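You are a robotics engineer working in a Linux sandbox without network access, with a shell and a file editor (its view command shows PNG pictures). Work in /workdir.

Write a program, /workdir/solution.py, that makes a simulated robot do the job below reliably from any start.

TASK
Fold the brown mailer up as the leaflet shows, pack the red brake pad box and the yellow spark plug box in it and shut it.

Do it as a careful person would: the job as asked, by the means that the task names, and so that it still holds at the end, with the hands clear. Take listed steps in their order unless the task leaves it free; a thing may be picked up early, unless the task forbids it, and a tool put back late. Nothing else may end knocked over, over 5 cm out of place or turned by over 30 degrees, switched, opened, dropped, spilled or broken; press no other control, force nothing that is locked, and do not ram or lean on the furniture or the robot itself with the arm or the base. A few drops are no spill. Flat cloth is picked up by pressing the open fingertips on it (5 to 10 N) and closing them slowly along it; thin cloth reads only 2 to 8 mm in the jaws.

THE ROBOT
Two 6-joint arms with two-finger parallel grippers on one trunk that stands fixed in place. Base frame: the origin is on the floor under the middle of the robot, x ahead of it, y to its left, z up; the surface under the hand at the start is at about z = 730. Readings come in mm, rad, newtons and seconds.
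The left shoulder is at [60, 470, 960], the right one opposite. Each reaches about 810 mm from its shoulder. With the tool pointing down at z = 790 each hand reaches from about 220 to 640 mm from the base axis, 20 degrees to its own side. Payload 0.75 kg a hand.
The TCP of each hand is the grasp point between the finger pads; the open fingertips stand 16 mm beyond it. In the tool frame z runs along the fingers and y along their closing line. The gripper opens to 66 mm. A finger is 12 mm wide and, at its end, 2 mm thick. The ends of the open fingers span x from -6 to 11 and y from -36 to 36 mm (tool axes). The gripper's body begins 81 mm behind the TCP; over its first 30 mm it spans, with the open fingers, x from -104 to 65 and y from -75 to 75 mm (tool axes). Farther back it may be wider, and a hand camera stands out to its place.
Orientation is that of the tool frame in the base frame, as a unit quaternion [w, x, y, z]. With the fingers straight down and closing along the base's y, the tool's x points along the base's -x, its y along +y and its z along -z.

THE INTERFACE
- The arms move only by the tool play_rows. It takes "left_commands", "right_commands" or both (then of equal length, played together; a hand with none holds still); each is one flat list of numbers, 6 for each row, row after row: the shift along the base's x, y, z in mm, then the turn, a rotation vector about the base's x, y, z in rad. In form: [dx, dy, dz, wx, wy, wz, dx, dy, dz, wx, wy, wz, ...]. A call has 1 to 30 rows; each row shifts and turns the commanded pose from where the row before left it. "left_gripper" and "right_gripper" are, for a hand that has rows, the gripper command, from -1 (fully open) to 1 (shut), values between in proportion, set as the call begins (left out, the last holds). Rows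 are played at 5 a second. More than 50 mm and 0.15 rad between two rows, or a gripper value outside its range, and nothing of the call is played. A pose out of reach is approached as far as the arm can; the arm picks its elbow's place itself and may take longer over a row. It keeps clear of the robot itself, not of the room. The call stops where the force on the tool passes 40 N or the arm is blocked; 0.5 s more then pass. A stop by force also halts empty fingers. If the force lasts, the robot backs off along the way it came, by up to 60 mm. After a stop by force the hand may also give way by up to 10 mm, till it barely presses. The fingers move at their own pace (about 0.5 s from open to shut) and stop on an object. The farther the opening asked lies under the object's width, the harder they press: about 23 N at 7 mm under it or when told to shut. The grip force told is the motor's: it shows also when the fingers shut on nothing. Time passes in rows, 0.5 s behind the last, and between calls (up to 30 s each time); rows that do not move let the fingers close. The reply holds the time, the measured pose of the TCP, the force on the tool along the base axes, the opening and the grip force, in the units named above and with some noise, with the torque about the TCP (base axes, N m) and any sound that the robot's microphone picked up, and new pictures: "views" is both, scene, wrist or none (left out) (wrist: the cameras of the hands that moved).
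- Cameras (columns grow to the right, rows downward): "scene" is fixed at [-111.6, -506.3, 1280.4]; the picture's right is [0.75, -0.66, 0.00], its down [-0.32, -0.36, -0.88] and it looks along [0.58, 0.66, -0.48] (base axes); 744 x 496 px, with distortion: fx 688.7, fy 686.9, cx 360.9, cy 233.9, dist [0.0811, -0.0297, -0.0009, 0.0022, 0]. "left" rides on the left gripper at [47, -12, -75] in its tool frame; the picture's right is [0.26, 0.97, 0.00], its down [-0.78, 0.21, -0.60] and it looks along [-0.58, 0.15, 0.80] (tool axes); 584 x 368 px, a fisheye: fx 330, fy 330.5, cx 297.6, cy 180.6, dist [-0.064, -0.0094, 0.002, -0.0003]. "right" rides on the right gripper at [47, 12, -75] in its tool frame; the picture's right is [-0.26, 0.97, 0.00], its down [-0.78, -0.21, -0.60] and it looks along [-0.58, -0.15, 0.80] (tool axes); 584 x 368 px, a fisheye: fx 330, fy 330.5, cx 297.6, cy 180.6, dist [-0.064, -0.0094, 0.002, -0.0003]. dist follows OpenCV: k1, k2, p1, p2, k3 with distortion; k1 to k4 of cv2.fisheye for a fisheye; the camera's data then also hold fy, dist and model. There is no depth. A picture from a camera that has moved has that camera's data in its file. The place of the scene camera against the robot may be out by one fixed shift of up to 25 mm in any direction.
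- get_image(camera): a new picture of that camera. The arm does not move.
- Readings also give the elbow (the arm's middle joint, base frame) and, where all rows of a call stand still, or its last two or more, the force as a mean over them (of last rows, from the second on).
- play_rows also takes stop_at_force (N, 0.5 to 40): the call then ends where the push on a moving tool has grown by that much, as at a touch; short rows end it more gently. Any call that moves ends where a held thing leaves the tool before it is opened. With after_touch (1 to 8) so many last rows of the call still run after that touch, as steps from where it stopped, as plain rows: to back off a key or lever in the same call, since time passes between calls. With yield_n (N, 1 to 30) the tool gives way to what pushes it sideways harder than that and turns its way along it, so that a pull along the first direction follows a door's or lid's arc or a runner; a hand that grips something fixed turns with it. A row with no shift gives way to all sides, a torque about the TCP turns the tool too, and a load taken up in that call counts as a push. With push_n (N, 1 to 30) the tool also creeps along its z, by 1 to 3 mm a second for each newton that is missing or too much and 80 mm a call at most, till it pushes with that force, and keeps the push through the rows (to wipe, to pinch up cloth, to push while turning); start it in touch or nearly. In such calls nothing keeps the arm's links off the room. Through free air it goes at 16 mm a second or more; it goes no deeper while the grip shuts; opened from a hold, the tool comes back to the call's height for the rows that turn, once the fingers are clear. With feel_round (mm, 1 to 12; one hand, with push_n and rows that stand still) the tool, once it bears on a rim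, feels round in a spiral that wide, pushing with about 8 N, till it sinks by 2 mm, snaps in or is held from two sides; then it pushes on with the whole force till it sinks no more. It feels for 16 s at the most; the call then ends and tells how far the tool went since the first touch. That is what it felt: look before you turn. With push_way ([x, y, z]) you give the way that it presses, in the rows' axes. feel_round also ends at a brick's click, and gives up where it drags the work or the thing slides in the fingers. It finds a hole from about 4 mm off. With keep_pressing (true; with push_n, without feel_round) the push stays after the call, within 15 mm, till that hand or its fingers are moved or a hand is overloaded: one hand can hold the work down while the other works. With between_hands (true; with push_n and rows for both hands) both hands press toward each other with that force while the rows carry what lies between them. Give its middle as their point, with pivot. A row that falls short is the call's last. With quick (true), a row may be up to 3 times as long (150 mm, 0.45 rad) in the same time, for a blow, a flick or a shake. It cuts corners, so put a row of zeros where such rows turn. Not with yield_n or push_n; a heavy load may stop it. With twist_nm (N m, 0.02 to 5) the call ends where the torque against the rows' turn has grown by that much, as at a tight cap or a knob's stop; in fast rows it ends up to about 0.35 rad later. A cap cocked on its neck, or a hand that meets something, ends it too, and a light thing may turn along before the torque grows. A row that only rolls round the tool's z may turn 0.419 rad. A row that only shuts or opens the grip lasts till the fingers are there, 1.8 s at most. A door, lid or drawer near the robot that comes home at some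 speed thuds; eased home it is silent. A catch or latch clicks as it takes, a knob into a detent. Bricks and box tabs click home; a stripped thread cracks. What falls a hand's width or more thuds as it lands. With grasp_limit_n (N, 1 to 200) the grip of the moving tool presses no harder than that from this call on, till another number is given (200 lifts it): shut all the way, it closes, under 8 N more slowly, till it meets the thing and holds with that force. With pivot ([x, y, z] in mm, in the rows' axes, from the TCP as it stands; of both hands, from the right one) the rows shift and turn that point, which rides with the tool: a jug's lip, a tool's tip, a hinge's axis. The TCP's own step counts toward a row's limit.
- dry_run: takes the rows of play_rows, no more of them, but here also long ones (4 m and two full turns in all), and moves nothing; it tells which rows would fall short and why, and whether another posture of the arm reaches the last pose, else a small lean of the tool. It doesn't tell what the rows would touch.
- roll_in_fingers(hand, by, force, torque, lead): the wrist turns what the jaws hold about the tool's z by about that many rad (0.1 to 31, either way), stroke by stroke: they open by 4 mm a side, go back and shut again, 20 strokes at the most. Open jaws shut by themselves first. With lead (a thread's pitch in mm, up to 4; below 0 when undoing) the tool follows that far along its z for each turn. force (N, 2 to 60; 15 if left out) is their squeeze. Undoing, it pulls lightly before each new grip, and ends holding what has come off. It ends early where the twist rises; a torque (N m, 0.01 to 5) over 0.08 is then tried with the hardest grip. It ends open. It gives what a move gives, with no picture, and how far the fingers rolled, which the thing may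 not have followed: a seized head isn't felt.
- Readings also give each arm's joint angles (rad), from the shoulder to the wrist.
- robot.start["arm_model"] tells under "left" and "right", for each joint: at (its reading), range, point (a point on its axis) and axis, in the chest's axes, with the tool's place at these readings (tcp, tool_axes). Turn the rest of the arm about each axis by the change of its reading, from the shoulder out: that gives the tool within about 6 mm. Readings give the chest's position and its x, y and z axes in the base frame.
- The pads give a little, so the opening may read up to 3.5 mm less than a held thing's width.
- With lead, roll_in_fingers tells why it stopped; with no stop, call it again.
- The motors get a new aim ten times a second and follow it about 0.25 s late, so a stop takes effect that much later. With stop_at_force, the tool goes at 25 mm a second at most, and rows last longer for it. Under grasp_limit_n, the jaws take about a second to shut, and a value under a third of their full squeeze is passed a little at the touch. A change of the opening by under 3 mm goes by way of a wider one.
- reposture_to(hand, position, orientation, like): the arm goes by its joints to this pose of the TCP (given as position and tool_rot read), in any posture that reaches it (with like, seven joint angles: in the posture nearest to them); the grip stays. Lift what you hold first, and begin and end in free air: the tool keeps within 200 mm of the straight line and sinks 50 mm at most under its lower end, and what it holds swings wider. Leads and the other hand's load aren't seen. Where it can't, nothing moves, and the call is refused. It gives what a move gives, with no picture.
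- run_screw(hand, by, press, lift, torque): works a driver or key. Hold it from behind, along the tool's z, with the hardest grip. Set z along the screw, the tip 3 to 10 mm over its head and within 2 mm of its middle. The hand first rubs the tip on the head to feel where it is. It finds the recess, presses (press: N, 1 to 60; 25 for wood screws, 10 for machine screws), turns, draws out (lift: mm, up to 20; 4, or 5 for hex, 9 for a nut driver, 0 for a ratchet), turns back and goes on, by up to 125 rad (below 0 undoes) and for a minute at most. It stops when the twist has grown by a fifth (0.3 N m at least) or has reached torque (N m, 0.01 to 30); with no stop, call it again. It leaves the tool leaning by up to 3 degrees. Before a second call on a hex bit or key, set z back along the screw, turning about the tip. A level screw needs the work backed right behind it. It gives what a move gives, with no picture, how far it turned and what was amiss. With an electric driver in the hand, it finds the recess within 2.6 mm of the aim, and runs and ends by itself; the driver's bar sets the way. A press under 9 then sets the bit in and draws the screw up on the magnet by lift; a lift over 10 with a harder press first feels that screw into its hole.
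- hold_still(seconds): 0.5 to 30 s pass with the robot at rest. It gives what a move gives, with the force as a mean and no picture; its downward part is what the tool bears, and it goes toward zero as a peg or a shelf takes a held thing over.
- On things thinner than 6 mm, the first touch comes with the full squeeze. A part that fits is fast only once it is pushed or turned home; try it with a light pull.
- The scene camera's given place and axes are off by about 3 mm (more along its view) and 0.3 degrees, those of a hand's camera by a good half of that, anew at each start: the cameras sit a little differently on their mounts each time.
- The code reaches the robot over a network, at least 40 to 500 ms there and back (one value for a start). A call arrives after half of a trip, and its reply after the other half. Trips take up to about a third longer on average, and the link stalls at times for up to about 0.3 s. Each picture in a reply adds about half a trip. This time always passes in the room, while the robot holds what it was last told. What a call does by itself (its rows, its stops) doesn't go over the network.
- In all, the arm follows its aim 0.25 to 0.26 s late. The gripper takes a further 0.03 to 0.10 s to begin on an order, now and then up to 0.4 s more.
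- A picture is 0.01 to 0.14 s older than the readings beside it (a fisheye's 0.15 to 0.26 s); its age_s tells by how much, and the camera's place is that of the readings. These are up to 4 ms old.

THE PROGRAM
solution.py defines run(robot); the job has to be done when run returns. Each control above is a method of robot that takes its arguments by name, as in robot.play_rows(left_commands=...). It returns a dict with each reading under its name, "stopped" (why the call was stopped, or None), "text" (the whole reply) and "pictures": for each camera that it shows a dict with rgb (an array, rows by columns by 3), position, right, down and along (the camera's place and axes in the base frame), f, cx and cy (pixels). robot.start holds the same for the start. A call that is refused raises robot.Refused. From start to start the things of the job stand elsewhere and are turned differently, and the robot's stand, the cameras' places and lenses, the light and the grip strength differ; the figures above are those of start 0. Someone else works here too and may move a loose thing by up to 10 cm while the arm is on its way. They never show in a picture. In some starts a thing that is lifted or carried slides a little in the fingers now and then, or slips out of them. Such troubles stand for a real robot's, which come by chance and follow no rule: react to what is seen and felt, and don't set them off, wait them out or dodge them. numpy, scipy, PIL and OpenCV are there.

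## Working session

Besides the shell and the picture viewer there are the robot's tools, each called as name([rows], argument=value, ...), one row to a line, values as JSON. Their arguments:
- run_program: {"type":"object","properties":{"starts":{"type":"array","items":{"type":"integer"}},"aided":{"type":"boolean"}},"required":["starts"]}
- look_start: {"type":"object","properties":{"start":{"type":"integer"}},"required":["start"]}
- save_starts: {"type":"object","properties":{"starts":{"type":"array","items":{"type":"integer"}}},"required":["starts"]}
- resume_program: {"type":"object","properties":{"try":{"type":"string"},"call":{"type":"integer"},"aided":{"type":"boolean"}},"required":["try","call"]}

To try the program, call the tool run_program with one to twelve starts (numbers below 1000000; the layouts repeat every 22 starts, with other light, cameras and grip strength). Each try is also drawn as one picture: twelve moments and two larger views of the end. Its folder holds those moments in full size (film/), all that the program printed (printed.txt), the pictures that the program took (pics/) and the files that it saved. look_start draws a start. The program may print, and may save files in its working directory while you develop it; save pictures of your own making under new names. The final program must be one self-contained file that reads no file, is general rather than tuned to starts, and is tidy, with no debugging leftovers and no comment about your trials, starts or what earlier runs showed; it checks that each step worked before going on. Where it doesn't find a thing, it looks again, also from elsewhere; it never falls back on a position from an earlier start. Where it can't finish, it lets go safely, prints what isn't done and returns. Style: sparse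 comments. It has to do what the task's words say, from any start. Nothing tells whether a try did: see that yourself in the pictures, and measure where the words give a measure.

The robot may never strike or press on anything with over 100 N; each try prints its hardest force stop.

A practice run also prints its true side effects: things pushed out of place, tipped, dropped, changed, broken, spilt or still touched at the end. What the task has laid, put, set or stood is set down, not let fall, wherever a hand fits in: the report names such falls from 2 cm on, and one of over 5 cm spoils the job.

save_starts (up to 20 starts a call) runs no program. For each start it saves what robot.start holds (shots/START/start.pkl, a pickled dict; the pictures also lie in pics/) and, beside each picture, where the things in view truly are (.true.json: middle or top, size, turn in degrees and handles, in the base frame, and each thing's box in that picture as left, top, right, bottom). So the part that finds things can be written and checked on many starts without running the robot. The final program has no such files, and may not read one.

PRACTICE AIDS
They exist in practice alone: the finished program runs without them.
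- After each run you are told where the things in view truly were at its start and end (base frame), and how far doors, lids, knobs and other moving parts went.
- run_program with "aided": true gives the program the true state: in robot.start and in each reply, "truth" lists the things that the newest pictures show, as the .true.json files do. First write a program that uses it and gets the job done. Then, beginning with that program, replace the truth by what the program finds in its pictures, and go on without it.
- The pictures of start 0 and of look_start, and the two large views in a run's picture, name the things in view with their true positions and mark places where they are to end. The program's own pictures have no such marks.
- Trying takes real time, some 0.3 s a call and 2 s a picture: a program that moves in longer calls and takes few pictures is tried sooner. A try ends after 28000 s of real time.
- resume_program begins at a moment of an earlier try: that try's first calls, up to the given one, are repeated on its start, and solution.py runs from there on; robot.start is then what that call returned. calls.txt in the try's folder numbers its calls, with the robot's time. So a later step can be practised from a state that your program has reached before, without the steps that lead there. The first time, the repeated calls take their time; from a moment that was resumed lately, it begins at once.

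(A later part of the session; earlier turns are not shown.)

run_program(starts=[201,204,205,206,207,208,209,210,212,214,215,219], aided=true)

```text
start 201: the program ran to its end; ended at 1194 s after 382 calls; force stops 0; side effects: none; picture: runs/065_start201/film.png
truly, at the start (base frame, mm): brown mailer middle [323.0, -30.0, 731.0], turned -67.0 degrees; red brake pad box middle [560.0, -139.0, 741.0], turned -157.0 degrees; brown mailer inside top [327.0, -28.0, 733.0], turned -67.0 degrees; yellow spark plug box middle [463.0, -170.0, 741.0], turned -171.0 degrees; round orange lens middle [405.0, -300.0, 754.0], turned -90.0 degrees; chrome reflector bowl middle [370.0, -385.0, 741.0], turned -90.0 degrees; black lamp housing middle [485.0, -435.0, 744.0], turned -90.0 degrees; round orange lens middle [305.0, -300.0, 754.0], turned -90.0 degrees; brown mailer left back ear middle [352.0, 105.0, 731.0], turned to 0.0 degrees (shut 90.0, open 0.0); red reflector button middle [360.0, -457.0, 737.0], turned -90.0 degrees; brown mailer left outer wall middle [275.0, 83.0, 731.0], turned to -0.0 degrees (shut 90.0, open 0.0); large white bulb middle [280.0, -417.0, 757.0], turned -90.0 degrees; brown mailer left wall top middle [263.0, 113.0, 731.0], turned to -0.0 degrees (shut 90.0, open 0.0); brown mailer right inner wall middle [395.0, -201.0, 731.0], turned to -0.0 degrees (shut 90.0, open 0.0); brown mailer left lid wing middle [430.0, 127.0, 731.0], turned to 0.0 degrees (shut 90.0, open 0.0); brown mailer back wall middle [397.0, 2.0, 731.0], turned to -0.0 degrees (shut 90.0, open 0.0)
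truly, at the end (base frame, mm): brown mailer right wall top middle [346.0, -44.0, 790.0], turned to 90.3 degrees (shut 90.0, open 0.0); brown mailer left wall top middle [363.0, 136.0, 790.0], turned to 90.2 degrees (shut 90.0, open 0.0); brown mailer right outer wall middle [345.0, -47.0, 761.0], turned to 89.5 degrees (shut 90.0, open 0.0); brown mailer right lid wing middle [348.0, -36.0, 766.0], turned to 90.0 degrees (shut 90.0, open 0.0); brown mailer right inner wall middle [346.0, -40.0, 761.0], turned to 89.0 degrees (shut 90.0, open 0.0); brown mailer left outer wall middle [363.0, 139.0, 761.0], turned to 89.5 degrees (shut 90.0, open 0.0); brown mailer left lid wing middle [363.0, 128.0, 766.0], turned to 88.9 degrees (shut 90.0, open 0.0); brown mailer left inner wall middle [362.0, 132.0, 761.0], turned to 89.1 degrees (shut 90.0, open 0.0); blue jet kit box middle [287.0, -232.0, 739.0], turned -84.0 degrees; brown mailer lid middle [354.0, 46.0, 787.0], turned to 91.4 degrees (shut 90.0, open 0.0); round orange lens middle [305.0, -300.0, 754.0], turned -90.0 degrees; brown mailer front wall middle [302.0, 51.0, 760.0], turned to 89.2 degrees (shut 90.0, open 0.0); brown mailer tuck flap middle [305.0, 51.0, 759.0], turned to 88.1 degrees (shut 90.0, open 0.0); brown mailer back wall middle [405.0, 41.0, 761.0], turned to 91.3 degrees (shut 90.0, open 0.0); round orange lens middle [405.0, -300.0, 754.0], turned -90.0 degrees; chrome reflector bowl middle [370.0, -385.0, 741.0], turned -90.0 degrees
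truly, parts that move: brown mailer left back ear turns from 90 (shut) to 0 (open) degrees: 0 at the start, -15.3 to 150.8 on the way, 89.5 at the end; brown mailer left outer wall turns from 90 (shut) to 0 (open) degrees: -0 at the start, -0 to 91 on the way, 89.5 at the end; brown mailer left wall top turns from 90 (shut) to 0 (open) degrees: -0 at the start, -0.1 to 92.7 on the way, 90.2 at the end; brown mailer right inner wall turns from 90 (shut) to 0 (open) degrees: -0 at the start, -0.1 to 112.6 on the way, 89 at the end; brown mailer left lid wing turns from 90 (shut) to 0 (open) degrees: 0 at the start, 0 to 154.6 on the way, 88.9 at the end; brown mailer back wall turns from 90 (shut) to 0 (open) degrees: -0 at the start, -0 to 141.4 on the way, 91.3 at the end; brown mailer right front ear turns from 90 (shut) to 0 (open) degrees: -0 at the start, -12.8 to 156.8 on the way, 89.4 at the end; brown mailer right wall top turns from 90 (shut) to 0 (open) degrees: -0 at the start, -0 to 97.7 on the way, 90.3 at the end
red box: the red box is not in the jaws
right wing and tuck: injected

start 204: the program ran to its end; ended at 928 s after 332 calls; force stops 0; side effects: none; picture: runs/065_start204/film.png
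truly, at the start (base frame, mm): brown mailer middle [251.0, 7.0, 731.0], turned -79.0 degrees; red brake pad box middle [499.0, -248.0, 741.0], turned -147.0 degrees; brown mailer inside top [255.0, 8.0, 733.0], turned -79.0 degrees; yellow spark plug box middle [364.0, -260.0, 741.0], turned -85.0 degrees; brown mailer back wall middle [330.0, 22.0, 731.0], turned to -0.0 degrees (shut 90.0, open 0.0); brown mailer lid middle [408.0, 37.0, 731.0], turned to -0.0 degrees (shut 90.0, open 0.0); brown mailer left back ear middle [308.0, 132.0, 731.0], turned to 0.0 degrees (shut 90.0, open 0.0); brown mailer left lid wing middle [389.0, 138.0, 731.0], turned to 0.0 degrees (shut 90.0, open 0.0); round orange lens middle [355.0, -350.0, 754.0], turned -90.0 degrees; brown mailer right back ear middle [349.0, -89.0, 731.0], turned to 0.0 degrees (shut 90.0, open 0.0); brown mailer right lid wing middle [427.0, -64.0, 731.0], turned to 0.0 degrees (shut 90.0, open 0.0); brown mailer tuck flap middle [481.0, 51.0, 731.0], turned to -0.0 degrees (shut 90.0, open 0.0); round orange lens middle [255.0, -350.0, 754.0], turned -90.0 degrees; brown mailer left outer wall middle [228.0, 128.0, 731.0], turned to -0.0 degrees (shut 90.0, open 0.0); brown mailer right outer wall middle [274.0, -113.0, 731.0], turned to -0.0 degrees (shut 90.0, open 0.0); brown mailer left wall top middle [222.0, 159.0, 731.0], turned to -0.0 degrees (shut 90.0, open 0.0)
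truly, at the end (base frame, mm): brown mailer right wall top middle [369.0, -67.0, 789.0], turned to 94.1 degrees (shut 90.0, open 0.0); brown mailer left wall top middle [376.0, 114.0, 789.0], turned to 93.2 degrees (shut 90.0, open 0.0); brown mailer right outer wall middle [368.0, -70.0, 761.0], turned to 89.5 degrees (shut 90.0, open 0.0); brown mailer right lid wing middle [371.0, -59.0, 766.0], turned to 88.9 degrees (shut 90.0, open 0.0); brown mailer right inner wall middle [369.0, -63.0, 761.0], turned to 85.2 degrees (shut 90.0, open 0.0); brown mailer left outer wall middle [376.0, 117.0, 761.0], turned to 89.5 degrees (shut 90.0, open 0.0); brown mailer left lid wing middle [378.0, 105.0, 766.0], turned to 91.5 degrees (shut 90.0, open 0.0); brown mailer left inner wall middle [376.0, 110.0, 761.0], turned to 86.1 degrees (shut 90.0, open 0.0); brown mailer lid middle [374.0, 23.0, 787.0], turned to 92.4 degrees (shut 90.0, open 0.0); blue jet kit box middle [234.0, -252.0, 739.0], turned -105.0 degrees; brown mailer front wall middle [321.0, 26.0, 760.0], turned to 90.3 degrees (shut 90.0, open 0.0); brown mailer tuck flap middle [324.0, 25.0, 759.0], turned to 87.0 degrees (shut 90.0, open 0.0); brown mailer back wall middle [424.0, 21.0, 761.0], turned to 90.2 degrees (shut 90.0, open 0.0); round orange lens middle [355.0, -350.0, 754.0], turned -90.0 degrees; round orange lens middle [255.0, -350.0, 754.0], turned -90.0 degrees; chrome reflector bowl middle [320.0, -435.0, 741.0], turned -90.0 degrees
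truly, parts that move: brown mailer back wall turns from 90 (shut) to 0 (open) degrees: -0 at the start, -0 to 141.3 on the way, 90.2 at the end; brown mailer lid turns from 90 (shut) to 0 (open) degrees: -0 at the start, -6.2 to 92.5 on the way, 92.4 at the end; brown mailer left back ear turns from 90 (shut) to 0 (open) degrees: 0 at the start, -15.1 to 150 on the way, 89.4 at the end; brown mailer left lid wing turns from 90 (shut) to 0 (open) degrees: 0 at the start, 0 to 153.3 on the way, 91.5 at the end; brown mailer right back ear turns from 90 (shut) to 0 (open) degrees: 0 at the start, -1.2 to 130 on the way, 89.4 at the end; brown mailer right lid wing turns from 90 (shut) to 0 (open) degrees: 0 at the start, -6.5 to 154.7 on the way, 88.9 at the end; brown mailer tuck flap turns from 90 (shut) to 0 (open) degrees: -0 at the start, -1.2 to 129.5 on the way, 87 at the end; brown mailer left outer wall turns from 90 (shut) to 0 (open) degrees: -0 at the start, -0 to 90.4 on the way, 89.5 at the end

start 205: the program ran to its end; ended at 1037 s after 362 calls; force stops 0; side effects: none; picture: runs/065_start205/film.png
truly, at the start (base frame, mm): brown mailer middle [352.0, 57.0, 731.0], turned -106.0 degrees; red brake pad box middle [576.0, -151.0, 741.0], turned -166.0 degrees; brown mailer inside top [356.0, 56.0, 733.0], turned -106.0 degrees; yellow spark plug box middle [377.0, -223.0, 741.0], turned -118.0 degrees; brown mailer front wall middle [275.0, 79.0, 731.0], turned to 0.0 degrees (shut 90.0, open 0.0); brown mailer left front ear middle [308.0, 187.0, 731.0], turned to -0.0 degrees (shut 90.0, open 0.0); brown mailer left outer wall middle [387.0, 174.0, 731.0], turned to -0.0 degrees (shut 90.0, open 0.0); brown mailer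 left wall top middle [396.0, 205.0, 731.0], turned to -0.0 degrees (shut 90.0, open 0.0); round orange lens middle [405.0, -300.0, 754.0], turned -90.0 degrees; brown mailer back wall middle [430.0, 34.0, 731.0], turned to -0.0 degrees (shut 90.0, open 0.0); brown mailer left back ear middle [460.0, 142.0, 731.0], turned to 0.0 degrees (shut 90.0, open 0.0); brown mailer left inner wall middle [405.0, 235.0, 731.0], turned to -0.0 degrees (shut 90.0, open 0.0); round orange lens middle [305.0, -300.0, 754.0], turned -90.0 degrees; brown mailer right front ear middle [245.0, -29.0, 731.0], turned to -0.0 degrees (shut 90.0, open 0.0); brown mailer right outer wall middle [318.0, -61.0, 731.0], turned to -0.0 degrees (shut 90.0, open 0.0); brown mailer right back ear middle [396.0, -73.0, 731.0], turned to 0.0 degrees (shut 90.0, open 0.0)
truly, at the end (base frame, mm): brown mailer left wall top middle [377.0, 126.0, 789.0], turned to 93.4 degrees (shut 90.0, open 0.0); brown mailer right wall top middle [356.0, -53.0, 789.0], turned to 93.9 degrees (shut 90.0, open 0.0); brown mailer left outer wall middle [378.0, 130.0, 761.0], turned to 89.5 degrees (shut 90.0, open 0.0); brown mailer left lid wing middle [378.0, 118.0, 766.0], turned to 91.5 degrees (shut 90.0, open 0.0); brown mailer right outer wall middle [356.0, -56.0, 761.0], turned to 89.5 degrees (shut 90.0, open 0.0); brown mailer right lid wing middle [358.0, -44.0, 766.0], turned to 92.5 degrees (shut 90.0, open 0.0); brown mailer left inner wall middle [377.0, 123.0, 761.0], turned to 85.8 degrees (shut 90.0, open 0.0); brown mailer right inner wall middle [357.0, -49.0, 761.0], turned to 85.4 degrees (shut 90.0, open 0.0); blue jet kit box middle [262.0, -205.0, 739.0], turned -110.0 degrees; brown mailer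 lid middle [367.0, 37.0, 787.0], turned to 91.6 degrees (shut 90.0, open 0.0); round orange lens middle [305.0, -300.0, 754.0], turned -90.0 degrees; brown mailer front wall middle [315.0, 43.0, 760.0], turned to 89.3 degrees (shut 90.0, open 0.0); brown mailer tuck flap middle [318.0, 43.0, 759.0], turned to 88.0 degrees (shut 90.0, open 0.0); round orange lens middle [405.0, -300.0, 754.0], turned -90.0 degrees; brown mailer back wall middle [417.0, 31.0, 761.0], turned to 91.1 degrees (shut 90.0, open 0.0); chrome reflector bowl middle [370.0, -385.0, 741.0], turned -90.0 degrees
truly, parts that move: brown mailer front wall turns from 90 (shut) to 0 (open) degrees: 0 at the start, 0 to 140.5 on the way, 89.3 at the end; brown mailer left front ear turns from 90 (shut) to 0 (open) degrees: -0 at the start, -14 to 154.6 on the way, 89.4 at the end; brown mailer left outer wall turns from 90 (shut) to 0 (open) degrees: -0 at the start, -0.3 to 90.5 on the way, 89.5 at the end; brown mailer left wall top turns from 90 (shut) to 0 (open) degrees: -0 at the start, -0 to 98.6 on the way, 93.4 at the end; brown mailer back wall turns from 90 (shut) to 0 (open) degrees: -0 at the start, -0 to 140.4 on the way, 91.1 at the end; brown mailer left back ear turns from 90 (shut) to 0 (open) degrees: 0 at the start, -14.4 to 147.1 on the way, 89.5 at the end; brown mailer left inner wall turns from 90 (shut) to 0 (open) degrees: -0 at the start, -0 to 108.5 on the way, 85.8 at the end; brown mailer right front ear turns from 90 (shut) to 0 (open) degrees: -0 at the start, -12.3 to 148.8 on the way, 89.4 at the end
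left wing and tuck: injected

start 206: the program ran to its end; ended at 989 s after 340 calls; force stops 0; side effects: none; picture: runs/065_start206/film.png
truly, at the start (base frame, mm): brown mailer middle [373.0, 20.0, 731.0], turned -67.0 degrees; red brake pad box middle [546.0, -182.0, 741.0], turned -101.0 degrees; brown mailer inside top [377.0, 21.0, 733.0], turned -67.0 degrees; yellow spark plug box middle [381.0, -216.0, 741.0], turned -84.0 degrees; round orange lens middle [405.0, -300.0, 754.0], turned -90.0 degrees; round orange lens middle [305.0, -300.0, 754.0], turned -90.0 degrees; chrome reflector bowl middle [370.0, -385.0, 741.0], turned -90.0 degrees; brown mailer right inner wall middle [445.0, -152.0, 731.0], turned to -0.0 degrees (shut 90.0, open 0.0); blue jet kit box middle [289.0, -208.0, 739.0], turned -69.0 degrees; large white bulb middle [280.0, -417.0, 757.0], turned -90.0 degrees; brown mailer right wall top middle [433.0, -123.0, 731.0], turned to -0.0 degrees (shut 90.0, open 0.0); black lamp housing middle [485.0, -435.0, 744.0], turned -90.0 degrees; red reflector button middle [360.0, -457.0, 737.0], turned -90.0 degrees; brown mailer right front ear middle [344.0, -115.0, 731.0], turned to -0.0 degrees (shut 90.0, open 0.0); brown mailer right outer wall middle [421.0, -93.0, 731.0], turned to -0.0 degrees (shut 90.0, open 0.0); small orange bulb middle [280.0, -465.0, 754.0], turned -90.0 degrees
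truly, at the end (base frame, mm): brown mailer right wall top middle [357.0, -61.0, 789.0], turned to 94.1 degrees (shut 90.0, open 0.0); brown mailer left wall top middle [380.0, 118.0, 789.0], turned to 93.3 degrees (shut 90.0, open 0.0); brown mailer right outer wall middle [357.0, -64.0, 761.0], turned to 89.5 degrees (shut 90.0, open 0.0); brown mailer right lid wing middle [360.0, -52.0, 766.0], turned to 91.9 degrees (shut 90.0, open 0.0); brown mailer left outer wall middle [380.0, 121.0, 761.0], turned to 89.5 degrees (shut 90.0, open 0.0); brown mailer left lid wing middle [381.0, 110.0, 766.0], turned to 88.9 degrees (shut 90.0, open 0.0); brown mailer right inner wall middle [357.0, -57.0, 761.0], turned to 85.1 degrees (shut 90.0, open 0.0); brown mailer left inner wall middle [379.0, 114.0, 761.0], turned to 86.0 degrees (shut 90.0, open 0.0); blue jet kit box middle [289.0, -208.0, 739.0], turned -69.0 degrees; brown mailer lid middle [370.0, 28.0, 787.0], turned to 92.6 degrees (shut 90.0, open 0.0); round orange lens middle [305.0, -300.0, 754.0], turned -90.0 degrees; brown mailer front wall middle [317.0, 35.0, 760.0], turned to 90.5 degrees (shut 90.0, open 0.0); brown mailer tuck flap middle [320.0, 35.0, 759.0], turned to 86.8 degrees (shut 90.0, open 0.0); round orange lens middle [405.0, -300.0, 754.0], turned -90.0 degrees; brown mailer back wall middle [419.0, 22.0, 761.0], turned to 90.0 degrees (shut 90.0, open 0.0); chrome reflector bowl middle [370.0, -385.0, 741.0], turned -90.0 degrees
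truly, parts that move: brown mailer right inner wall turns from 90 (shut) to 0 (open) degrees: -0 at the start, -0 to 110.3 on the way, 85.1 at the end; brown mailer right wall top turns from 90 (shut) to 0 (open) degrees: -0 at the start, -0 to 98.1 on the way, 94.1 at the end; brown mailer right front ear turns from 90 (shut) to 0 (open) degrees: -0 at the start, -13.9 to 153.9 on the way, 89.4 at the end; brown mailer right outer wall turns from 90 (shut) to 0 (open) degrees: -0 at the start, -0.1 to 90.4 on the way, 89.5 at the end; brown mailer front wall turns from 90 (shut) to 0 (open) degrees: 0 at the start, 0 to 141 on the way, 90.5 at the end; brown mailer left front ear turns from 90 (shut) to 0 (open) degrees: -0 at the start, -15.5 to 156 on the way, 89.4 at the end; brown mailer left outer wall turns from 90 (shut) to 0 (open) degrees: -0 at the start, -0 to 90.4 on the way, 89.5 at the end; brown mailer left wall top turns from 90 (shut) to 0 (open) degrees: -0 at the start, -0.1 to 98.3 on the way, 93.3 at the end

start 207: the program ran to its end; ended at 1050 s after 338 calls; force stops 0; side effects: none; picture: runs/065_start207/film.png
truly, at the start (base frame, mm): brown mailer middle [350.0, 63.0, 731.0], turned -94.0 degrees; red brake pad box middle [478.0, -182.0, 741.0], turned 84.0 degrees; brown mailer inside top [354.0, 63.0, 733.0], turned -94.0 degrees; yellow spark plug box middle [553.0, -260.0, 741.0], turned 178.0 degrees; brown mailer left outer wall middle [358.0, 185.0, 731.0], turned to -0.0 degrees (shut 90.0, open 0.0); brown mailer left front ear middle [279.0, 180.0, 731.0], turned to -0.0 degrees (shut 90.0, open 0.0); brown mailer front wall middle [270.0, 68.0, 731.0], turned to 0.0 degrees (shut 90.0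, open 0.0); brown mailer left wall top middle [360.0, 217.0, 731.0], turned to -0.0 degrees (shut 90.0, open 0.0); brown mailer left back ear middle [436.0, 170.0, 731.0], turned to 0.0 degrees (shut 90.0, open 0.0); brown mailer back wall middle [430.0, 57.0, 731.0], turned to -0.0 degrees (shut 90.0, open 0.0); brown mailer left inner wall middle [363.0, 249.0, 731.0], turned to -0.0 degrees (shut 90.0, open 0.0); brown mailer left lid wing middle [516.0, 155.0, 731.0], turned to 0.0 degrees (shut 90.0, open 0.0); brown mailer right outer wall middle [341.0, -59.0, 731.0], turned to -0.0 degrees (shut 90.0, open 0.0); brown mailer right front ear middle [263.0, -44.0, 731.0], turned to -0.0 degrees (shut 90.0, open 0.0); brown mailer lid middle [509.0, 52.0, 731.0], turned to -0.0 degrees (shut 90.0, open 0.0); round orange lens middle [305.0, -300.0, 754.0], turned -90.0 degrees
truly, at the end (base frame, mm): brown mailer right wall top middle [371.0, -55.0, 789.0], turned to 94.0 degrees (shut 90.0, open 0.0); brown mailer left wall top middle [389.0, 125.0, 789.0], turned to 93.0 degrees (shut 90.0, open 0.0); brown mailer right outer wall middle [371.0, -58.0, 761.0], turned to 89.5 degrees (shut 90.0, open 0.0); brown mailer left outer wall middle [389.0, 128.0, 761.0], turned to 89.5 degrees (shut 90.0, open 0.0); brown mailer right lid wing middle [373.0, -46.0, 766.0], turned to 91.6 degrees (shut 90.0, open 0.0); brown mailer left lid wing middle [389.0, 116.0, 766.0], turned to 91.4 degrees (shut 90.0, open 0.0); brown mailer right inner wall middle [372.0, -51.0, 761.0], turned to 85.3 degrees (shut 90.0, open 0.0); brown mailer left inner wall middle [388.0, 121.0, 761.0], turned to 86.3 degrees (shut 90.0, open 0.0); blue jet kit box middle [277.0, -230.0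, 739.0], turned -86.0 degrees; brown mailer lid middle [380.0, 35.0, 787.0], turned to 91.5 degrees (shut 90.0, open 0.0); round orange lens middle [305.0, -300.0, 754.0], turned -90.0 degrees; brown mailer front wall middle [328.0, 40.0, 760.0], turned to 89.3 degrees (shut 90.0, open 0.0); brown mailer tuck flap middle [331.0, 40.0, 759.0], turned to 88.1 degrees (shut 90.0, open 0.0); round orange lens middle [405.0, -300.0, 754.0], turned -90.0 degrees; brown mailer back wall middle [431.0, 30.0, 761.0], turned to 91.2 degrees (shut 90.0, open 0.0); chrome reflector bowl middle [370.0, -385.0, 741.0], turned -90.0 degrees
truly, parts that move: brown mailer left outer wall turns from 90 (shut) to 0 (open) degrees: -0 at the start, -0.3 to 90.5 on the way, 89.5 at the end; brown mailer left front ear turns from 90 (shut) to 0 (open) degrees: -0 at the start, -14.8 to 154.4 on the way, 89.4 at the end; brown mailer front wall turns from 90 (shut) to 0 (open) degrees: 0 at the start, 0 to 141.2 on the way, 89.3 at the end; brown mailer left wall top turns from 90 (shut) to 0 (open) degrees: -0 at the start, -0.6 to 98.1 on the way, 93 at the end; brown mailer left back ear turns from 90 (shut) to 0 (open) degrees: 0 at the start, -16.1 to 153.2 on the way, 89.5 at the end; brown mailer back wall turns from 90 (shut) to 0 (open) degrees: -0 at the start, -0 to 141.4 on the way, 91.2 at the end; brown mailer left inner wall turns from 90 (shut) to 0 (open) degrees: -0 at the start, -0.4 to 109.9 on the way, 86.3 at the end; brown mailer left lid wing turns from 90 (shut) to 0 (open) degrees: 0 at the start, 0 to 155.2 on the way, 91.4 at the end

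start 208: the program ran to its end; ended at 965 s after 342 calls; force stops 0; side effects: none; picture: runs/065_start208/film.png
truly, at the start (base frame, mm): brown mailer middle [343.0, 77.0, 731.0], turned -111.0 degrees; red brake pad box middle [505.0, -266.0, 741.0], turned -131.0 degrees; brown mailer inside top [346.0, 76.0, 733.0], turned -111.0 degrees; yellow spark plug box middle [483.0, -154.0, 741.0], turned -119.0 degrees; round orange lens middle [405.0, -300.0, 754.0], turned -90.0 degrees; round orange lens middle [305.0, -300.0, 754.0], turned -90.0 degrees; blue jet kit box middle [381.0, -159.0, 739.0], turned -98.0 degrees; brown mailer right lid wing middle [455.0, -76.0, 731.0], turned to 0.0 degrees (shut 90.0, open 0.0); chrome reflector bowl middle [370.0, -385.0, 741.0], turned -90.0 degrees; brown mailer right back ear middle [376.0, -56.0, 731.0], turned to 0.0 degrees (shut 90.0, open 0.0); brown mailer right inner wall middle [276.0, -97.0, 731.0], turned to -0.0 degrees (shut 90.0, open 0.0); brown mailer right wall top middle [287.0, -67.0, 731.0], turned to -0.0 degrees (shut 90.0, open 0.0); large white bulb middle [280.0, -417.0, 757.0], turned -90.0 degrees; brown mailer right outer wall middle [299.0, -37.0, 731.0], turned to -0.0 degrees (shut 90.0, open 0.0); brown mailer front wall middle [268.0, 106.0, 731.0], turned to 0.0 degrees (shut 90.0, open 0.0); brown mailer left outer wall middle [386.0, 192.0, 731.0], turned to -0.0 degrees (shut 90.0, open 0.0)
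truly, at the end (base frame, mm): brown mailer right wall top middle [389.0, -66.0, 789.0], turned to 93.9 degrees (shut 90.0, open 0.0); brown mailer left wall top middle [394.0, 114.0, 789.0], turned to 93.1 degrees (shut 90.0, open 0.0); brown mailer right outer wall middle [389.0, -70.0, 761.0], turned to 89.5 degrees (shut 90.0, open 0.0); brown mailer right lid wing middle [390.0, -58.0, 766.0], turned to 89.4 degrees (shut 90.0, open 0.0); brown mailer left outer wall middle [394.0, 117.0, 761.0], turned to 89.5 degrees (shut 90.0, open 0.0); brown mailer left lid wing middle [395.0, 106.0, 766.0], turned to 88.9 degrees (shut 90.0, open 0.0); brown mailer right inner wall middle [389.0, -62.0, 761.0], turned to 85.4 degrees (shut 90.0, open 0.0); brown mailer left inner wall middle [394.0, 110.0, 761.0], turned to 86.2 degrees (shut 90.0, open 0.0); blue jet kit box middle [381.0, -159.0, 739.0], turned -98.0 degrees; brown mailer lid middle [392.0, 24.0, 787.0], turned to 91.6 degrees (shut 90.0, open 0.0); round orange lens middle [405.0, -300.0, 754.0], turned -90.0 degrees; round orange lens middle [305.0, -300.0, 754.0], turned -90.0 degrees; brown mailer front wall middle [340.0, 25.0, 760.0], turned to 89.4 degrees (shut 90.0, open 0.0); brown mailer tuck flap middle [343.0, 25.0, 759.0], turned to 87.9 degrees (shut 90.0, open 0.0); brown mailer back wall middle [442.0, 23.0, 761.0], turned to 91.1 degrees (shut 90.0, open 0.0); chrome reflector bowl middle [370.0, -385.0, 741.0], turned -90.0 degrees
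truly, parts that move: brown mailer right lid wing turns from 90 (shut) to 0 (open) degrees: 0 at the start, -3.8 to 153.1 on the way, 89.4 at the end; brown mailer right back ear turns from 90 (shut) to 0 (open) degrees: 0 at the start, -1.1 to 150.8 on the way, 89.5 at the end; brown mailer right inner wall turns from 90 (shut) to 0 (open) degrees: -0 at the start, -0.1 to 109.7 on the way, 85.4 at the end; brown mailer right wall top turns from 90 (shut) to 0 (open) degrees: -0 at the start, -0.1 to 98.6 on the way, 93.9 at the end; brown mailer right outer wall turns from 90 (shut) to 0 (open) degrees: -0 at the start, -0 to 90.4 on the way, 89.5 at the end; brown mailer front wall turns from 90 (shut) to 0 (open) degrees: 0 at the start, 0 to 141.2 on the way, 89.4 at the end; brown mailer left outer wall turns from 90 (shut) to 0 (open) degrees: -0 at the start, -0.2 to 90.4 on the way, 89.5 at the end; brown mailer right front ear turns from 90 (shut) to 0 (open) degrees: -0 at the start, -14.2 to 146.7 on the way, 89.4 at the end

start 209: the program ran to its end; ended at 1048 s after 374 calls; force stops 0; side effects: none; picture: runs/065_start209/film.png
truly, at the start (base frame, mm): brown mailer middle [355.0, 57.0, 731.0], turned -97.0 degrees; red brake pad box middle [532.0, -159.0, 741.0], turned -160.0 degrees; brown mailer inside top [359.0, 57.0, 733.0], turned -97.0 degrees; yellow spark plug box middle [492.0, -270.0, 741.0], turned -110.0 degrees; brown mailer front wall middle [275.0, 67.0, 731.0], turned to 0.0 degrees (shut 90.0, open 0.0); brown mailer left outer wall middle [369.0, 179.0, 731.0], turned to -0.0 degrees (shut 90.0, open 0.0); brown mailer back wall middle [435.0, 48.0, 731.0], turned to -0.0 degrees (shut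 90.0, open 0.0); round orange lens middle [405.0, -300.0, 754.0], turned -90.0 degrees; brown mailer left front ear middle [289.0, 178.0, 731.0], turned to -0.0 degrees (shut 90.0, open 0.0); blue jet kit box middle [299.0, -221.0, 739.0], turned -92.0 degrees; round orange lens middle [305.0, -300.0, 754.0], turned -90.0 degrees; brown mailer right inner wall middle [334.0, -128.0, 731.0], turned to -0.0 degrees (shut 90.0, open 0.0); brown mailer left back ear middle [447.0, 160.0, 731.0], turned to 0.0 degrees (shut 90.0, open 0.0); brown mailer left wall top middle [373.0, 211.0, 731.0], turned to -0.0 degrees (shut 90.0, open 0.0); brown mailer right wall top middle [337.0, -96.0, 731.0], turned to -0.0 degrees (shut 90.0, open 0.0); brown mailer right outer wall middle [341.0, -64.0, 731.0], turned to -0.0 degrees (shut 90.0, open 0.0)
truly, at the end (base frame, mm): brown mailer right wall top middle [380.0, -57.0, 789.0], turned to 91.7 degrees (shut 90.0, open 0.0); brown mailer left wall top middle [389.0, 123.0, 789.0], turned to 90.6 degrees (shut 90.0, open 0.0); brown mailer right outer wall middle [380.0, -60.0, 761.0], turned to 89.5 degrees (shut 90.0, open 0.0); brown mailer right lid wing middle [382.0, -49.0, 766.0], turned to 90.6 degrees (shut 90.0, open 0.0); brown mailer left outer wall middle [389.0, 126.0, 761.0], turned to 89.5 degrees (shut 90.0, open 0.0); brown mailer right inner wall middle [380.0, -53.0, 761.0], turned to 87.6 degrees (shut 90.0, open 0.0); brown mailer left lid wing middle [390.0, 114.0, 766.0], turned to 91.4 degrees (shut 90.0, open 0.0); brown mailer left inner wall middle [389.0, 119.0, 761.0], turned to 88.7 degrees (shut 90.0, open 0.0); blue jet kit box middle [299.0, -221.0, 739.0], turned -92.0 degrees; brown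 mailer lid middle [385.0, 33.0, 787.0], turned to 91.8 degrees (shut 90.0, open 0.0); round orange lens middle [305.0, -300.0, 754.0], turned -90.0 degrees; round orange lens middle [405.0, -300.0, 754.0], turned -90.0 degrees; brown mailer front wall middle [333.0, 36.0, 760.0], turned to 89.6 degrees (shut 90.0, open 0.0); brown mailer tuck flap middle [336.0, 35.0, 759.0], turned to 87.7 degrees (shut 90.0, open 0.0); brown mailer back wall middle [435.0, 30.0, 761.0], turned to 90.8 degrees (shut 90.0, open 0.0); chrome reflector bowl middle [370.0, -385.0, 741.0], turned -90.0 degrees
truly, parts that move: brown mailer front wall turns from 90 (shut) to 0 (open) degrees: 0 at the start, 0 to 141.4 on the way, 89.6 at the end; brown mailer left outer wall turns from 90 (shut) to 0 (open) degrees: -0 at the start, -0.2 to 91.3 on the way, 89.5 at the end; brown mailer back wall turns from 90 (shut) to 0 (open) degrees: -0 at the start, -0 to 141.5 on the way, 90.8 at the end; brown mailer left front ear turns from 90 (shut) to 0 (open) degrees: -0 at the start, -15.5 to 157.9 on the way, 89.4 at the end; brown mailer right inner wall turns from 90 (shut) to 0 (open) degrees: -0 at the start, -0 to 110.5 on the way, 87.6 at the end; brown mailer left back ear turns from 90 (shut) to 0 (open) degrees: 0 at the start, -15.9 to 151.5 on the way, 89.4 at the end; brown mailer left wall top turns from 90 (shut) to 0 (open) degrees: -0 at the start, -0.8 to 92.6 on the way, 90.6 at the end; brown mailer right wall top turns from 90 (shut) to 0 (open) degrees: -0 at the start, -0 to 96.4 on the way, 91.7 at the end
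right wing and tuck: injected

start 210: the program ran to its end; ended at 1002 s after 333 calls; force stops 0; side effects: none; picture: runs/065_start210/film.png
truly, at the start (base frame, mm): brown mailer middle [328.0, -27.0, 731.0], turned -87.0 degrees; red brake pad box middle [493.0, -239.0, 741.0], turned 5.0 degrees; brown mailer inside top [332.0, -27.0, 733.0], turned -87.0 degrees; yellow spark plug box middle [530.0, -318.0, 741.0], turned -104.0 degrees; round orange lens middle [405.0, -400.0, 754.0], turned -90.0 degrees; round orange lens middle [305.0, -400.0, 754.0], turned -90.0 degrees; brown mailer left outer wall middle [322.0, 95.0, 731.0], turned to -0.0 degrees (shut 90.0, open 0.0); brown mailer left back ear middle [401.0, 89.0, 731.0], turned to 0.0 degrees (shut 90.0, open 0.0); brown mailer left wall top middle [320.0, 127.0, 731.0], turned to -0.0 degrees (shut 90.0, open 0.0); brown mailer back wall middle [408.0, -24.0, 731.0], turned to -0.0 degrees (shut 90.0, open 0.0); brown mailer left front ear middle [243.0, 81.0, 731.0], turned to -0.0 degrees (shut 90.0, open 0.0); brown mailer left inner wall middle [319.0, 159.0, 731.0], turned to -0.0 degrees (shut 90.0, open 0.0); blue jet kit box middle [321.0, -304.0, 739.0], turned -75.0 degrees; brown mailer front wall middle [247.0, -31.0, 731.0], turned to 0.0 degrees (shut 90.0, open 0.0); brown mailer left lid wing middle [482.0, 83.0, 731.0], turned to 0.0 degrees (shut 90.0, open 0.0); chrome reflector bowl middle [370.0, -485.0, 741.0], turned -90.0 degrees
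truly, at the end (base frame, mm): brown mailer right wall top middle [385.0, -59.0, 789.0], turned to 92.9 degrees (shut 90.0, open 0.0); brown mailer left wall top middle [380.0, 122.0, 789.0], turned to 93.1 degrees (shut 90.0, open 0.0); brown mailer right outer wall middle [385.0, -62.0, 761.0], turned to 89.5 degrees (shut 90.0, open 0.0); brown mailer right lid wing middle [386.0, -50.0, 766.0], turned to 90.1 degrees (shut 90.0, open 0.0); brown mailer right inner wall middle [385.0, -55.0, 761.0], turned to 86.4 degrees (shut 90.0, open 0.0); brown mailer left outer wall middle [380.0, 125.0, 761.0], turned to 89.5 degrees (shut 90.0, open 0.0); brown mailer left lid wing middle [382.0, 113.0, 766.0], turned to 90.7 degrees (shut 90.0, open 0.0); brown mailer left inner wall middle [380.0, 118.0, 761.0], turned to 86.2 degrees (shut 90.0, open 0.0); brown mailer lid middle [383.0, 32.0, 787.0], turned to 91.7 degrees (shut 90.0, open 0.0); brown mailer front wall middle [331.0, 30.0, 760.0], turned to 89.5 degrees (shut 90.0, open 0.0); brown mailer tuck flap middle [334.0, 30.0, 759.0], turned to 87.9 degrees (shut 90.0, open 0.0); brown mailer back wall middle [434.0, 33.0, 761.0], turned to 91.0 degrees (shut 90.0, open 0.0); blue jet kit box middle [321.0, -304.0, 739.0], turned -75.0 degrees; round orange lens middle [405.0, -400.0, 754.0], turned -90.0 degrees; round orange lens middle [305.0, -400.0, 754.0], turned -90.0 degrees; mailer leaflet middle [729.0, -38.0, 863.0], turned -89.0 degrees
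truly, parts that move: brown mailer left outer wall turns from 90 (shut) to 0 (open) degrees: -0 at the start, -0 to 90.5 on the way, 89.5 at the end; brown mailer left back ear turns from 90 (shut) to 0 (open) degrees: 0 at the start, -15.7 to 150.5 on the way, 89.5 at the end; brown mailer left wall top turns from 90 (shut) to 0 (open) degrees: -0 at the start, -0 to 98.3 on the way, 93.1 at the end; brown mailer back wall turns from 90 (shut) to 0 (open) degrees: -0 at the start, -0 to 141.4 on the way, 91 at the end; brown mailer left front ear turns from 90 (shut) to 0 (open) degrees: -0 at the start, -14.8 to 159.9 on the way, 89.4 at the end; brown mailer left inner wall turns from 90 (shut) to 0 (open) degrees: -0 at the start, -0 to 110.2 on the way, 86.2 at the end; brown mailer front wall turns from 90 (shut) to 0 (open) degrees: 0 at the start, 0 to 141.1 on the way, 89.5 at the end; brown mailer left lid wing turns from 90 (shut) to 0 (open) degrees: 0 at the start, -1.5 to 153.1 on the way, 90.7 at the end

start 212: the program ran to its end; ended at 1038 s after 334 calls; force stops 0; side effects: none; picture: runs/065_start212/film.png
truly, at the start (base frame, mm): brown mailer middle [358.0, -12.0, 731.0], turned -85.0 degrees; red brake pad box middle [581.0, -228.0, 741.0], turned -62.0 degrees; brown mailer inside top [362.0, -12.0, 733.0], turned -85.0 degrees; yellow spark plug box middle [470.0, -263.0, 741.0], turned 36.0 degrees; brown mailer left outer wall middle [347.0, 110.0, 731.0], turned to -0.0 degrees (shut 90.0, open 0.0); brown mailer front wall middle [278.0, -19.0, 731.0], turned to 0.0 degrees (shut 90.0, open 0.0); brown mailer left front ear middle [269.0, 93.0, 731.0], turned to -0.0 degrees (shut 90.0, open 0.0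); brown mailer back wall middle [438.0, -5.0, 731.0], turned to -0.0 degrees (shut 90.0, open 0.0); brown mailer left wall top middle [344.0, 142.0, 731.0], turned to -0.0 degrees (shut 90.0, open 0.0); brown mailer left back ear middle [426.0, 107.0, 731.0], turned to 0.0 degrees (shut 90.0, open 0.0); round orange lens middle [455.0, -350.0, 754.0], turned -90.0 degrees; brown mailer left inner wall middle [341.0, 174.0, 731.0], turned to -0.0 degrees (shut 90.0, open 0.0); round orange lens middle [355.0, -350.0, 754.0], turned -90.0 degrees; brown mailer left lid wing middle [508.0, 105.0, 731.0], turned to 0.0 degrees (shut 90.0, open 0.0); brown mailer lid middle [517.0, 2.0, 731.0], turned to -0.0 degrees (shut 90.0, open 0.0); brown mailer right outer wall middle [369.0, -134.0, 731.0], turned to -0.0 degrees (shut 90.0, open 0.0)
truly, at the end (base frame, mm): brown mailer left wall top middle [410.0, 122.0, 789.0], turned to 93.4 degrees (shut 90.0, open 0.0); brown mailer right wall top middle [372.0, -55.0, 789.0], turned to 93.3 degrees (shut 90.0, open 0.0); brown mailer left outer wall middle [410.0, 125.0, 761.0], turned to 89.5 degrees (shut 90.0, open 0.0); brown mailer left lid wing middle [410.0, 113.0, 766.0], turned to 91.2 degrees (shut 90.0, open 0.0); brown mailer right outer wall middle [371.0, -58.0, 761.0], turned to 89.5 degrees (shut 90.0, open 0.0); brown mailer right lid wing middle [375.0, -46.0, 766.0], turned to 91.9 degrees (shut 90.0, open 0.0); brown mailer left inner wall middle [409.0, 118.0, 761.0], turned to 85.9 degrees (shut 90.0, open 0.0); brown mailer right inner wall middle [372.0, -51.0, 761.0], turned to 86.0 degrees (shut 90.0, open 0.0); brown mailer lid middle [392.0, 33.0, 787.0], turned to 92.2 degrees (shut 90.0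, open 0.0); brown mailer front wall middle [340.0, 44.0, 760.0], turned to 90.1 degrees (shut 90.0, open 0.0); brown mailer tuck flap middle [343.0, 44.0, 759.0], turned to 87.2 degrees (shut 90.0, open 0.0); blue jet kit box middle [333.0, -276.0, 739.0], turned -87.0 degrees; brown mailer back wall middle [441.0, 23.0, 761.0], turned to 90.4 degrees (shut 90.0, open 0.0); round orange lens middle [355.0, -350.0, 754.0], turned -90.0 degrees; round orange lens middle [455.0, -350.0, 754.0], turned -90.0 degrees; chrome reflector bowl middle [420.0, -435.0, 741.0], turned -90.0 degrees
truly, parts that move: brown mailer left outer wall turns from 90 (shut) to 0 (open) degrees: -0 at the start, -0 to 90.4 on the way, 89.5 at the end; brown mailer front wall turns from 90 (shut) to 0 (open) degrees: 0 at the start, 0 to 140.6 on the way, 90.1 at the end; brown mailer left front ear turns from 90 (shut) to 0 (open) degrees: -0 at the start, -15.2 to 155.1 on the way, 89.4 at the end; brown mailer back wall turns from 90 (shut) to 0 (open) degrees: -0 at the start, -0 to 140.3 on the way, 90.4 at the end; brown mailer left wall top turns from 90 (shut) to 0 (open) degrees: -0 at the start, -0.6 to 98.3 on the way, 93.4 at the end; brown mailer left back ear turns from 90 (shut) to 0 (open) degrees: 0 at the start, -14.6 to 146.9 on the way, 89.4 at the end; brown mailer left inner wall turns from 90 (shut) to 0 (open) degrees: -0 at the start, -0.4 to 109.4 on the way, 85.9 at the end; brown mailer left lid wing turns from 90 (shut) to 0 (open) degrees: 0 at the start, -1.5 to 155.4 on the way, 91.2 at the end

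start 214: the program ran to its end; ended at 1029 s after 330 calls; force stops 0; side effects: none; picture: runs/065_start214/film.png
truly, at the start (base frame, mm): brown mailer middle [353.0, 85.0, 731.0], turned -78.0 degrees; red brake pad box middle [458.0, -177.0, 741.0], turned -62.0 degrees; brown mailer inside top [357.0, 86.0, 733.0], turned -78.0 degrees; yellow spark plug box middle [553.0, -247.0, 741.0], turned 168.0 degrees; brown mailer left outer wall middle [327.0, 205.0, 731.0], turned to -0.0 degrees (shut 90.0, open 0.0); brown mailer left front ear middle [252.0, 178.0, 731.0], turned to -0.0 degrees (shut 90.0, open 0.0); brown mailer front wall middle [274.0, 68.0, 731.0], turned to 0.0 degrees (shut 90.0, open 0.0); brown mailer left wall top middle [320.0, 237.0, 731.0], turned to -0.0 degrees (shut 90.0, open 0.0); brown mailer left back ear middle [407.0, 212.0, 731.0], turned to 0.0 degrees (shut 90.0, open 0.0); brown mailer back wall middle [432.0, 102.0, 731.0], turned to -0.0 degrees (shut 90.0, open 0.0); brown mailer left inner wall middle [314.0, 267.0, 731.0], turned to -0.0 degrees (shut 90.0, open 0.0); blue jet kit box middle [325.0, -185.0, 739.0], turned -88.0 degrees; round orange lens middle [305.0, -300.0, 754.0], turned -90.0 degrees; brown mailer left lid wing middle [487.0, 219.0, 731.0], turned to 0.0 degrees (shut 90.0, open 0.0); brown mailer right inner wall middle [392.0, -97.0, 731.0], turned to -0.0 degrees (shut 90.0, open 0.0); brown mailer right outer wall middle [378.0, -35.0, 731.0], turned to -0.0 degrees (shut 90.0, open 0.0)
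truly, at the end (base frame, mm): brown mailer left wall top middle [382.0, 124.0, 789.0], turned to 93.2 degrees (shut 90.0, open 0.0); brown mailer right wall top middle [370.0, -56.0, 789.0], turned to 94.1 degrees (shut 90.0, open 0.0); brown mailer left outer wall middle [382.0, 127.0, 761.0], turned to 89.5 degrees (shut 90.0, open 0.0); brown mailer right outer wall middle [369.0, -60.0, 761.0], turned to 89.5 degrees (shut 90.0, open 0.0); brown mailer left lid wing middle [383.0, 115.0, 766.0], turned to 91.6 degrees (shut 90.0, open 0.0); brown mailer right lid wing middle [371.0, -49.0, 766.0], turned to 88.9 degrees (shut 90.0, open 0.0); brown mailer left inner wall middle [382.0, 120.0, 761.0], turned to 86.1 degrees (shut 90.0, open 0.0); brown mailer right inner wall middle [370.0, -53.0, 761.0], turned to 85.2 degrees (shut 90.0, open 0.0); blue jet kit box middle [325.0, -185.0, 739.0], turned -88.0 degrees; brown mailer lid middle [376.0, 34.0, 787.0], turned to 91.4 degrees (shut 90.0, open 0.0); round orange lens middle [305.0, -300.0, 754.0], turned -90.0 degrees; brown mailer front wall middle [324.0, 37.0, 760.0], turned to 89.2 degrees (shut 90.0, open 0.0); brown mailer tuck flap middle [327.0, 37.0, 759.0], turned to 88.2 degrees (shut 90.0, open 0.0); round orange lens middle [405.0, -300.0, 754.0], turned -90.0 degrees; brown mailer back wall middle [427.0, 30.0, 761.0], turned to 91.3 degrees (shut 90.0, open 0.0); chrome reflector bowl middle [370.0, -385.0, 741.0], turned -90.0 degrees
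truly, parts that move: brown mailer left outer wall turns from 90 (shut) to 0 (open) degrees: -0 at the start, -0 to 90.6 on the way, 89.5 at the end; brown mailer left front ear turns from 90 (shut) to 0 (open) degrees: -0 at the start, -14.8 to 156.6 on the way, 89.4 at the end; brown mailer front wall turns from 90 (shut) to 0 (open) degrees: 0 at the start, 0 to 141.1 on the way, 89.2 at the end; brown mailer left wall top turns from 90 (shut) to 0 (open) degrees: -0 at the start, -0 to 97.9 on the way, 93.2 at the end; brown mailer left back ear turns from 90 (shut) to 0 (open) degrees: 0 at the start, -14 to 151.7 on the way, 89.5 at the end; brown mailer back wall turns from 90 (shut) to 0 (open) degrees: -0 at the start, -0 to 140.5 on the way, 91.3 at the end; brown mailer left inner wall turns from 90 (shut) to 0 (open) degrees: -0 at the start, -0 to 110 on the way, 86.1 at the end; brown mailer left lid wing turns from 90 (shut) to 0 (open) degrees: 0 at the start, -0.3 to 153.6 on the way, 91.6 at the end

start 215: the program ran to its end; ended at 1032 s after 341 calls; force stops 0; side effects: none; picture: runs/065_start215/film.png
truly, at the start (base frame, mm): brown mailer middle [315.0, 51.0, 731.0], turned -73.0 degrees; red brake pad box middle [520.0, -258.0, 741.0], turned 105.0 degrees; brown mailer inside top [318.0, 52.0, 733.0], turned -73.0 degrees; yellow spark plug box middle [386.0, -218.0, 741.0], turned -84.0 degrees; round orange lens middle [405.0, -300.0, 754.0], turned -90.0 degrees; round orange lens middle [305.0, -300.0, 754.0], turned -90.0 degrees; brown mailer back wall middle [392.0, 75.0, 731.0], turned to -0.0 degrees (shut 90.0, open 0.0); brown mailer right inner wall middle [369.0, -127.0, 731.0], turned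 to -0.0 degrees (shut 90.0, open 0.0); brown mailer left back ear middle [357.0, 182.0, 731.0], turned to 0.0 degrees (shut 90.0, open 0.0); blue jet kit box middle [268.0, -165.0, 739.0], turned -87.0 degrees; brown mailer left outer wall middle [279.0, 168.0, 731.0], turned to -0.0 degrees (shut 90.0, open 0.0); chrome reflector bowl middle [370.0, -385.0, 741.0], turned -90.0 degrees; brown mailer front wall middle [238.0, 28.0, 731.0], turned to 0.0 degrees (shut 90.0, open 0.0); brown mailer right wall top middle [360.0, -97.0, 731.0], turned to -0.0 degrees (shut 90.0, open 0.0); brown mailer lid middle [467.0, 98.0, 731.0], turned to -0.0 degrees (shut 90.0, open 0.0); brown mailer left wall top middle [269.0, 199.0, 731.0], turned to -0.0 degrees (shut 90.0, open 0.0)
truly, at the end (base frame, mm): brown mailer right wall top middle [363.0, -54.0, 789.0], turned to 94.2 degrees (shut 90.0, open 0.0); brown mailer left wall top middle [375.0, 126.0, 789.0], turned to 93.2 degrees (shut 90.0, open 0.0); brown mailer right outer wall middle [363.0, -58.0, 761.0], turned to 89.5 degrees (shut 90.0, open 0.0); brown mailer right lid wing middle [365.0, -47.0, 766.0], turned to 88.9 degrees (shut 90.0, open 0.0); brown mailer right inner wall middle [364.0, -50.0, 761.0], turned to 85.1 degrees (shut 90.0, open 0.0); brown mailer left outer wall middle [375.0, 129.0, 761.0], turned to 89.5 degrees (shut 90.0, open 0.0); brown mailer left lid wing middle [375.0, 116.0, 766.0], turned to 92.8 degrees (shut 90.0, open 0.0); brown mailer left inner wall middle [375.0, 122.0, 761.0], turned to 86.1 degrees (shut 90.0, open 0.0); blue jet kit box middle [268.0, -165.0, 739.0], turned -87.0 degrees; brown mailer lid middle [369.0, 36.0, 787.0], turned to 91.5 degrees (shut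 90.0, open 0.0); round orange lens middle [305.0, -300.0, 754.0], turned -90.0 degrees; brown mailer front wall middle [317.0, 39.0, 760.0], turned to 89.3 degrees (shut 90.0, open 0.0); brown mailer tuck flap middle [320.0, 39.0, 759.0], turned to 88.1 degrees (shut 90.0, open 0.0); round orange lens middle [405.0, -300.0, 754.0], turned -90.0 degrees; brown mailer back wall middle [420.0, 33.0, 761.0], turned to 91.2 degrees (shut 90.0, open 0.0); chrome reflector bowl middle [370.0, -385.0, 741.0], turned -90.0 degrees
truly, parts that move: brown mailer back wall turns from 90 (shut) to 0 (open) degrees: -0 at the start, -0 to 140.6 on the way, 91.2 at the end; brown mailer right inner wall turns from 90 (shut) to 0 (open) degrees: -0 at the start, -0.1 to 109.8 on the way, 85.1 at the end; brown mailer left back ear turns from 90 (shut) to 0 (open) degrees: 0 at the start, -14.9 to 147.1 on the way, 89.5 at the end; brown mailer left outer wall turns from 90 (shut) to 0 (open) degrees: -0 at the start, -0 to 90.5 on the way, 89.5 at the end; brown mailer front wall turns from 90 (shut) to 0 (open) degrees: 0 at the start, 0 to 140.6 on the way, 89.3 at the end; brown mailer right wall top turns from 90 (shut) to 0 (open) degrees: -0 at the start, -0.2 to 97.2 on the way, 94.2 at the end; brown mailer lid turns from 90 (shut) to 0 (open) degrees: -0 at the start, -5.8 to 91.5 on the way, 91.5 at the end; brown mailer left wall top turns from 90 (shut) to 0 (open) degrees: -0 at the start, -0.4 to 97.2 on the way, 93.2 at the end

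start 219: the program ran to its end; ended at 916 s after 332 calls; force stops 0; side effects: none; picture: runs/065_start219/film.png
truly, at the start (base frame, mm): brown mailer middle [309.0, 44.0, 731.0], turned -83.0 degrees; red brake pad box middle [522.0, -159.0, 741.0], turned 66.0 degrees; brown mailer inside top [313.0, 45.0, 733.0], turned -83.0 degrees; yellow spark plug box middle [503.0, -260.0, 741.0], turned -50.0 degrees; round orange lens middle [405.0, -300.0, 754.0], turned -90.0 degrees; round orange lens middle [305.0, -300.0, 754.0], turned -90.0 degrees; blue jet kit box middle [343.0, -224.0, 739.0], turned -82.0 degrees; brown mailer back wall middle [389.0, 54.0, 731.0], turned to -0.0 degrees (shut 90.0, open 0.0); brown mailer left back ear middle [374.0, 166.0, 731.0], turned to 0.0 degrees (shut 90.0, open 0.0); brown mailer right inner wall middle [333.0, -141.0, 731.0], turned to -0.0 degrees (shut 90.0, open 0.0); brown mailer left outer wall middle [294.0, 166.0, 731.0], turned to -0.0 degrees (shut 90.0, open 0.0); brown mailer front wall middle [230.0, 34.0, 731.0], turned to 0.0 degrees (shut 90.0, open 0.0); brown mailer right wall top middle [329.0, -109.0, 731.0], turned to -0.0 degrees (shut 90.0, open 0.0); brown mailer lid middle [468.0, 64.0, 731.0], turned to -0.0 degrees (shut 90.0, open 0.0); brown mailer left wall top middle [290.0, 198.0, 731.0], turned to -0.0 degrees (shut 90.0, open 0.0); brown mailer left front ear middle [217.0, 146.0, 731.0], turned to -0.0 degrees (shut 90.0, open 0.0)
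truly, at the end (base frame, mm): brown mailer left wall top middle [387.0, 130.0, 789.0], turned to 92.0 degrees (shut 90.0, open 0.0); brown mailer right wall top middle [378.0, -50.0, 789.0], turned to 91.8 degrees (shut 90.0, open 0.0); brown mailer left outer wall middle [388.0, 133.0, 761.0], turned to 89.5 degrees (shut 90.0, open 0.0); brown mailer right outer wall middle [378.0, -54.0, 761.0], turned to 89.5 degrees (shut 90.0, open 0.0); brown mailer left lid wing middle [389.0, 121.0, 766.0], turned to 90.8 degrees (shut 90.0, open 0.0); brown mailer right lid wing middle [380.0, -41.0, 766.0], turned to 92.1 degrees (shut 90.0, open 0.0); brown mailer left inner wall middle [387.0, 126.0, 761.0], turned to 87.3 degrees (shut 90.0, open 0.0); brown mailer right inner wall middle [378.0, -46.0, 761.0], turned to 87.4 degrees (shut 90.0, open 0.0); blue jet kit box middle [343.0, -224.0, 739.0], turned -82.0 degrees; brown mailer lid middle [384.0, 40.0, 787.0], turned to 92.1 degrees (shut 90.0, open 0.0); round orange lens middle [305.0, -300.0, 754.0], turned -90.0 degrees; brown mailer front wall middle [331.0, 43.0, 760.0], turned to 90.0 degrees (shut 90.0, open 0.0); brown mailer tuck flap middle [334.0, 42.0, 759.0], turned to 87.4 degrees (shut 90.0, open 0.0); round orange lens middle [405.0, -300.0, 754.0], turned -90.0 degrees; brown mailer back wall middle [434.0, 37.0, 761.0], turned to 90.5 degrees (shut 90.0, open 0.0); chrome reflector bowl middle [370.0, -385.0, 741.0], turned -90.0 degrees
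truly, parts that move: brown mailer back wall turns from 90 (shut) to 0 (open) degrees: -0 at the start, -0 to 141.3 on the way, 90.5 at the end; brown mailer left back ear turns from 90 (shut) to 0 (open) degrees: 0 at the start, -15 to 154.6 on the way, 89.4 at the end; brown mailer right inner wall turns from 90 (shut) to 0 (open) degrees: -0 at the start, -0 to 111.3 on the way, 87.4 at the end; brown mailer left outer wall turns from 90 (shut) to 0 (open) degrees: -0 at the start, -0.1 to 90.8 on the way, 89.5 at the end; brown mailer front wall turns from 90 (shut) to 0 (open) degrees: 0 at the start, 0 to 141.3 on the way, 90 at the end; brown mailer right wall top turns from 90 (shut) to 0 (open) degrees: -0 at the start, -0 to 97.1 on the way, 91.8 at the end; brown mailer lid turns from 90 (shut) to 0 (open) degrees: -0 at the start, -3.8 to 92.1 on the way, 92.1 at the end; brown mailer left wall top turns from 90 (shut) to 0 (open) degrees: -0 at the start, -0.4 to 94.1 on the way, 92 at the end
```

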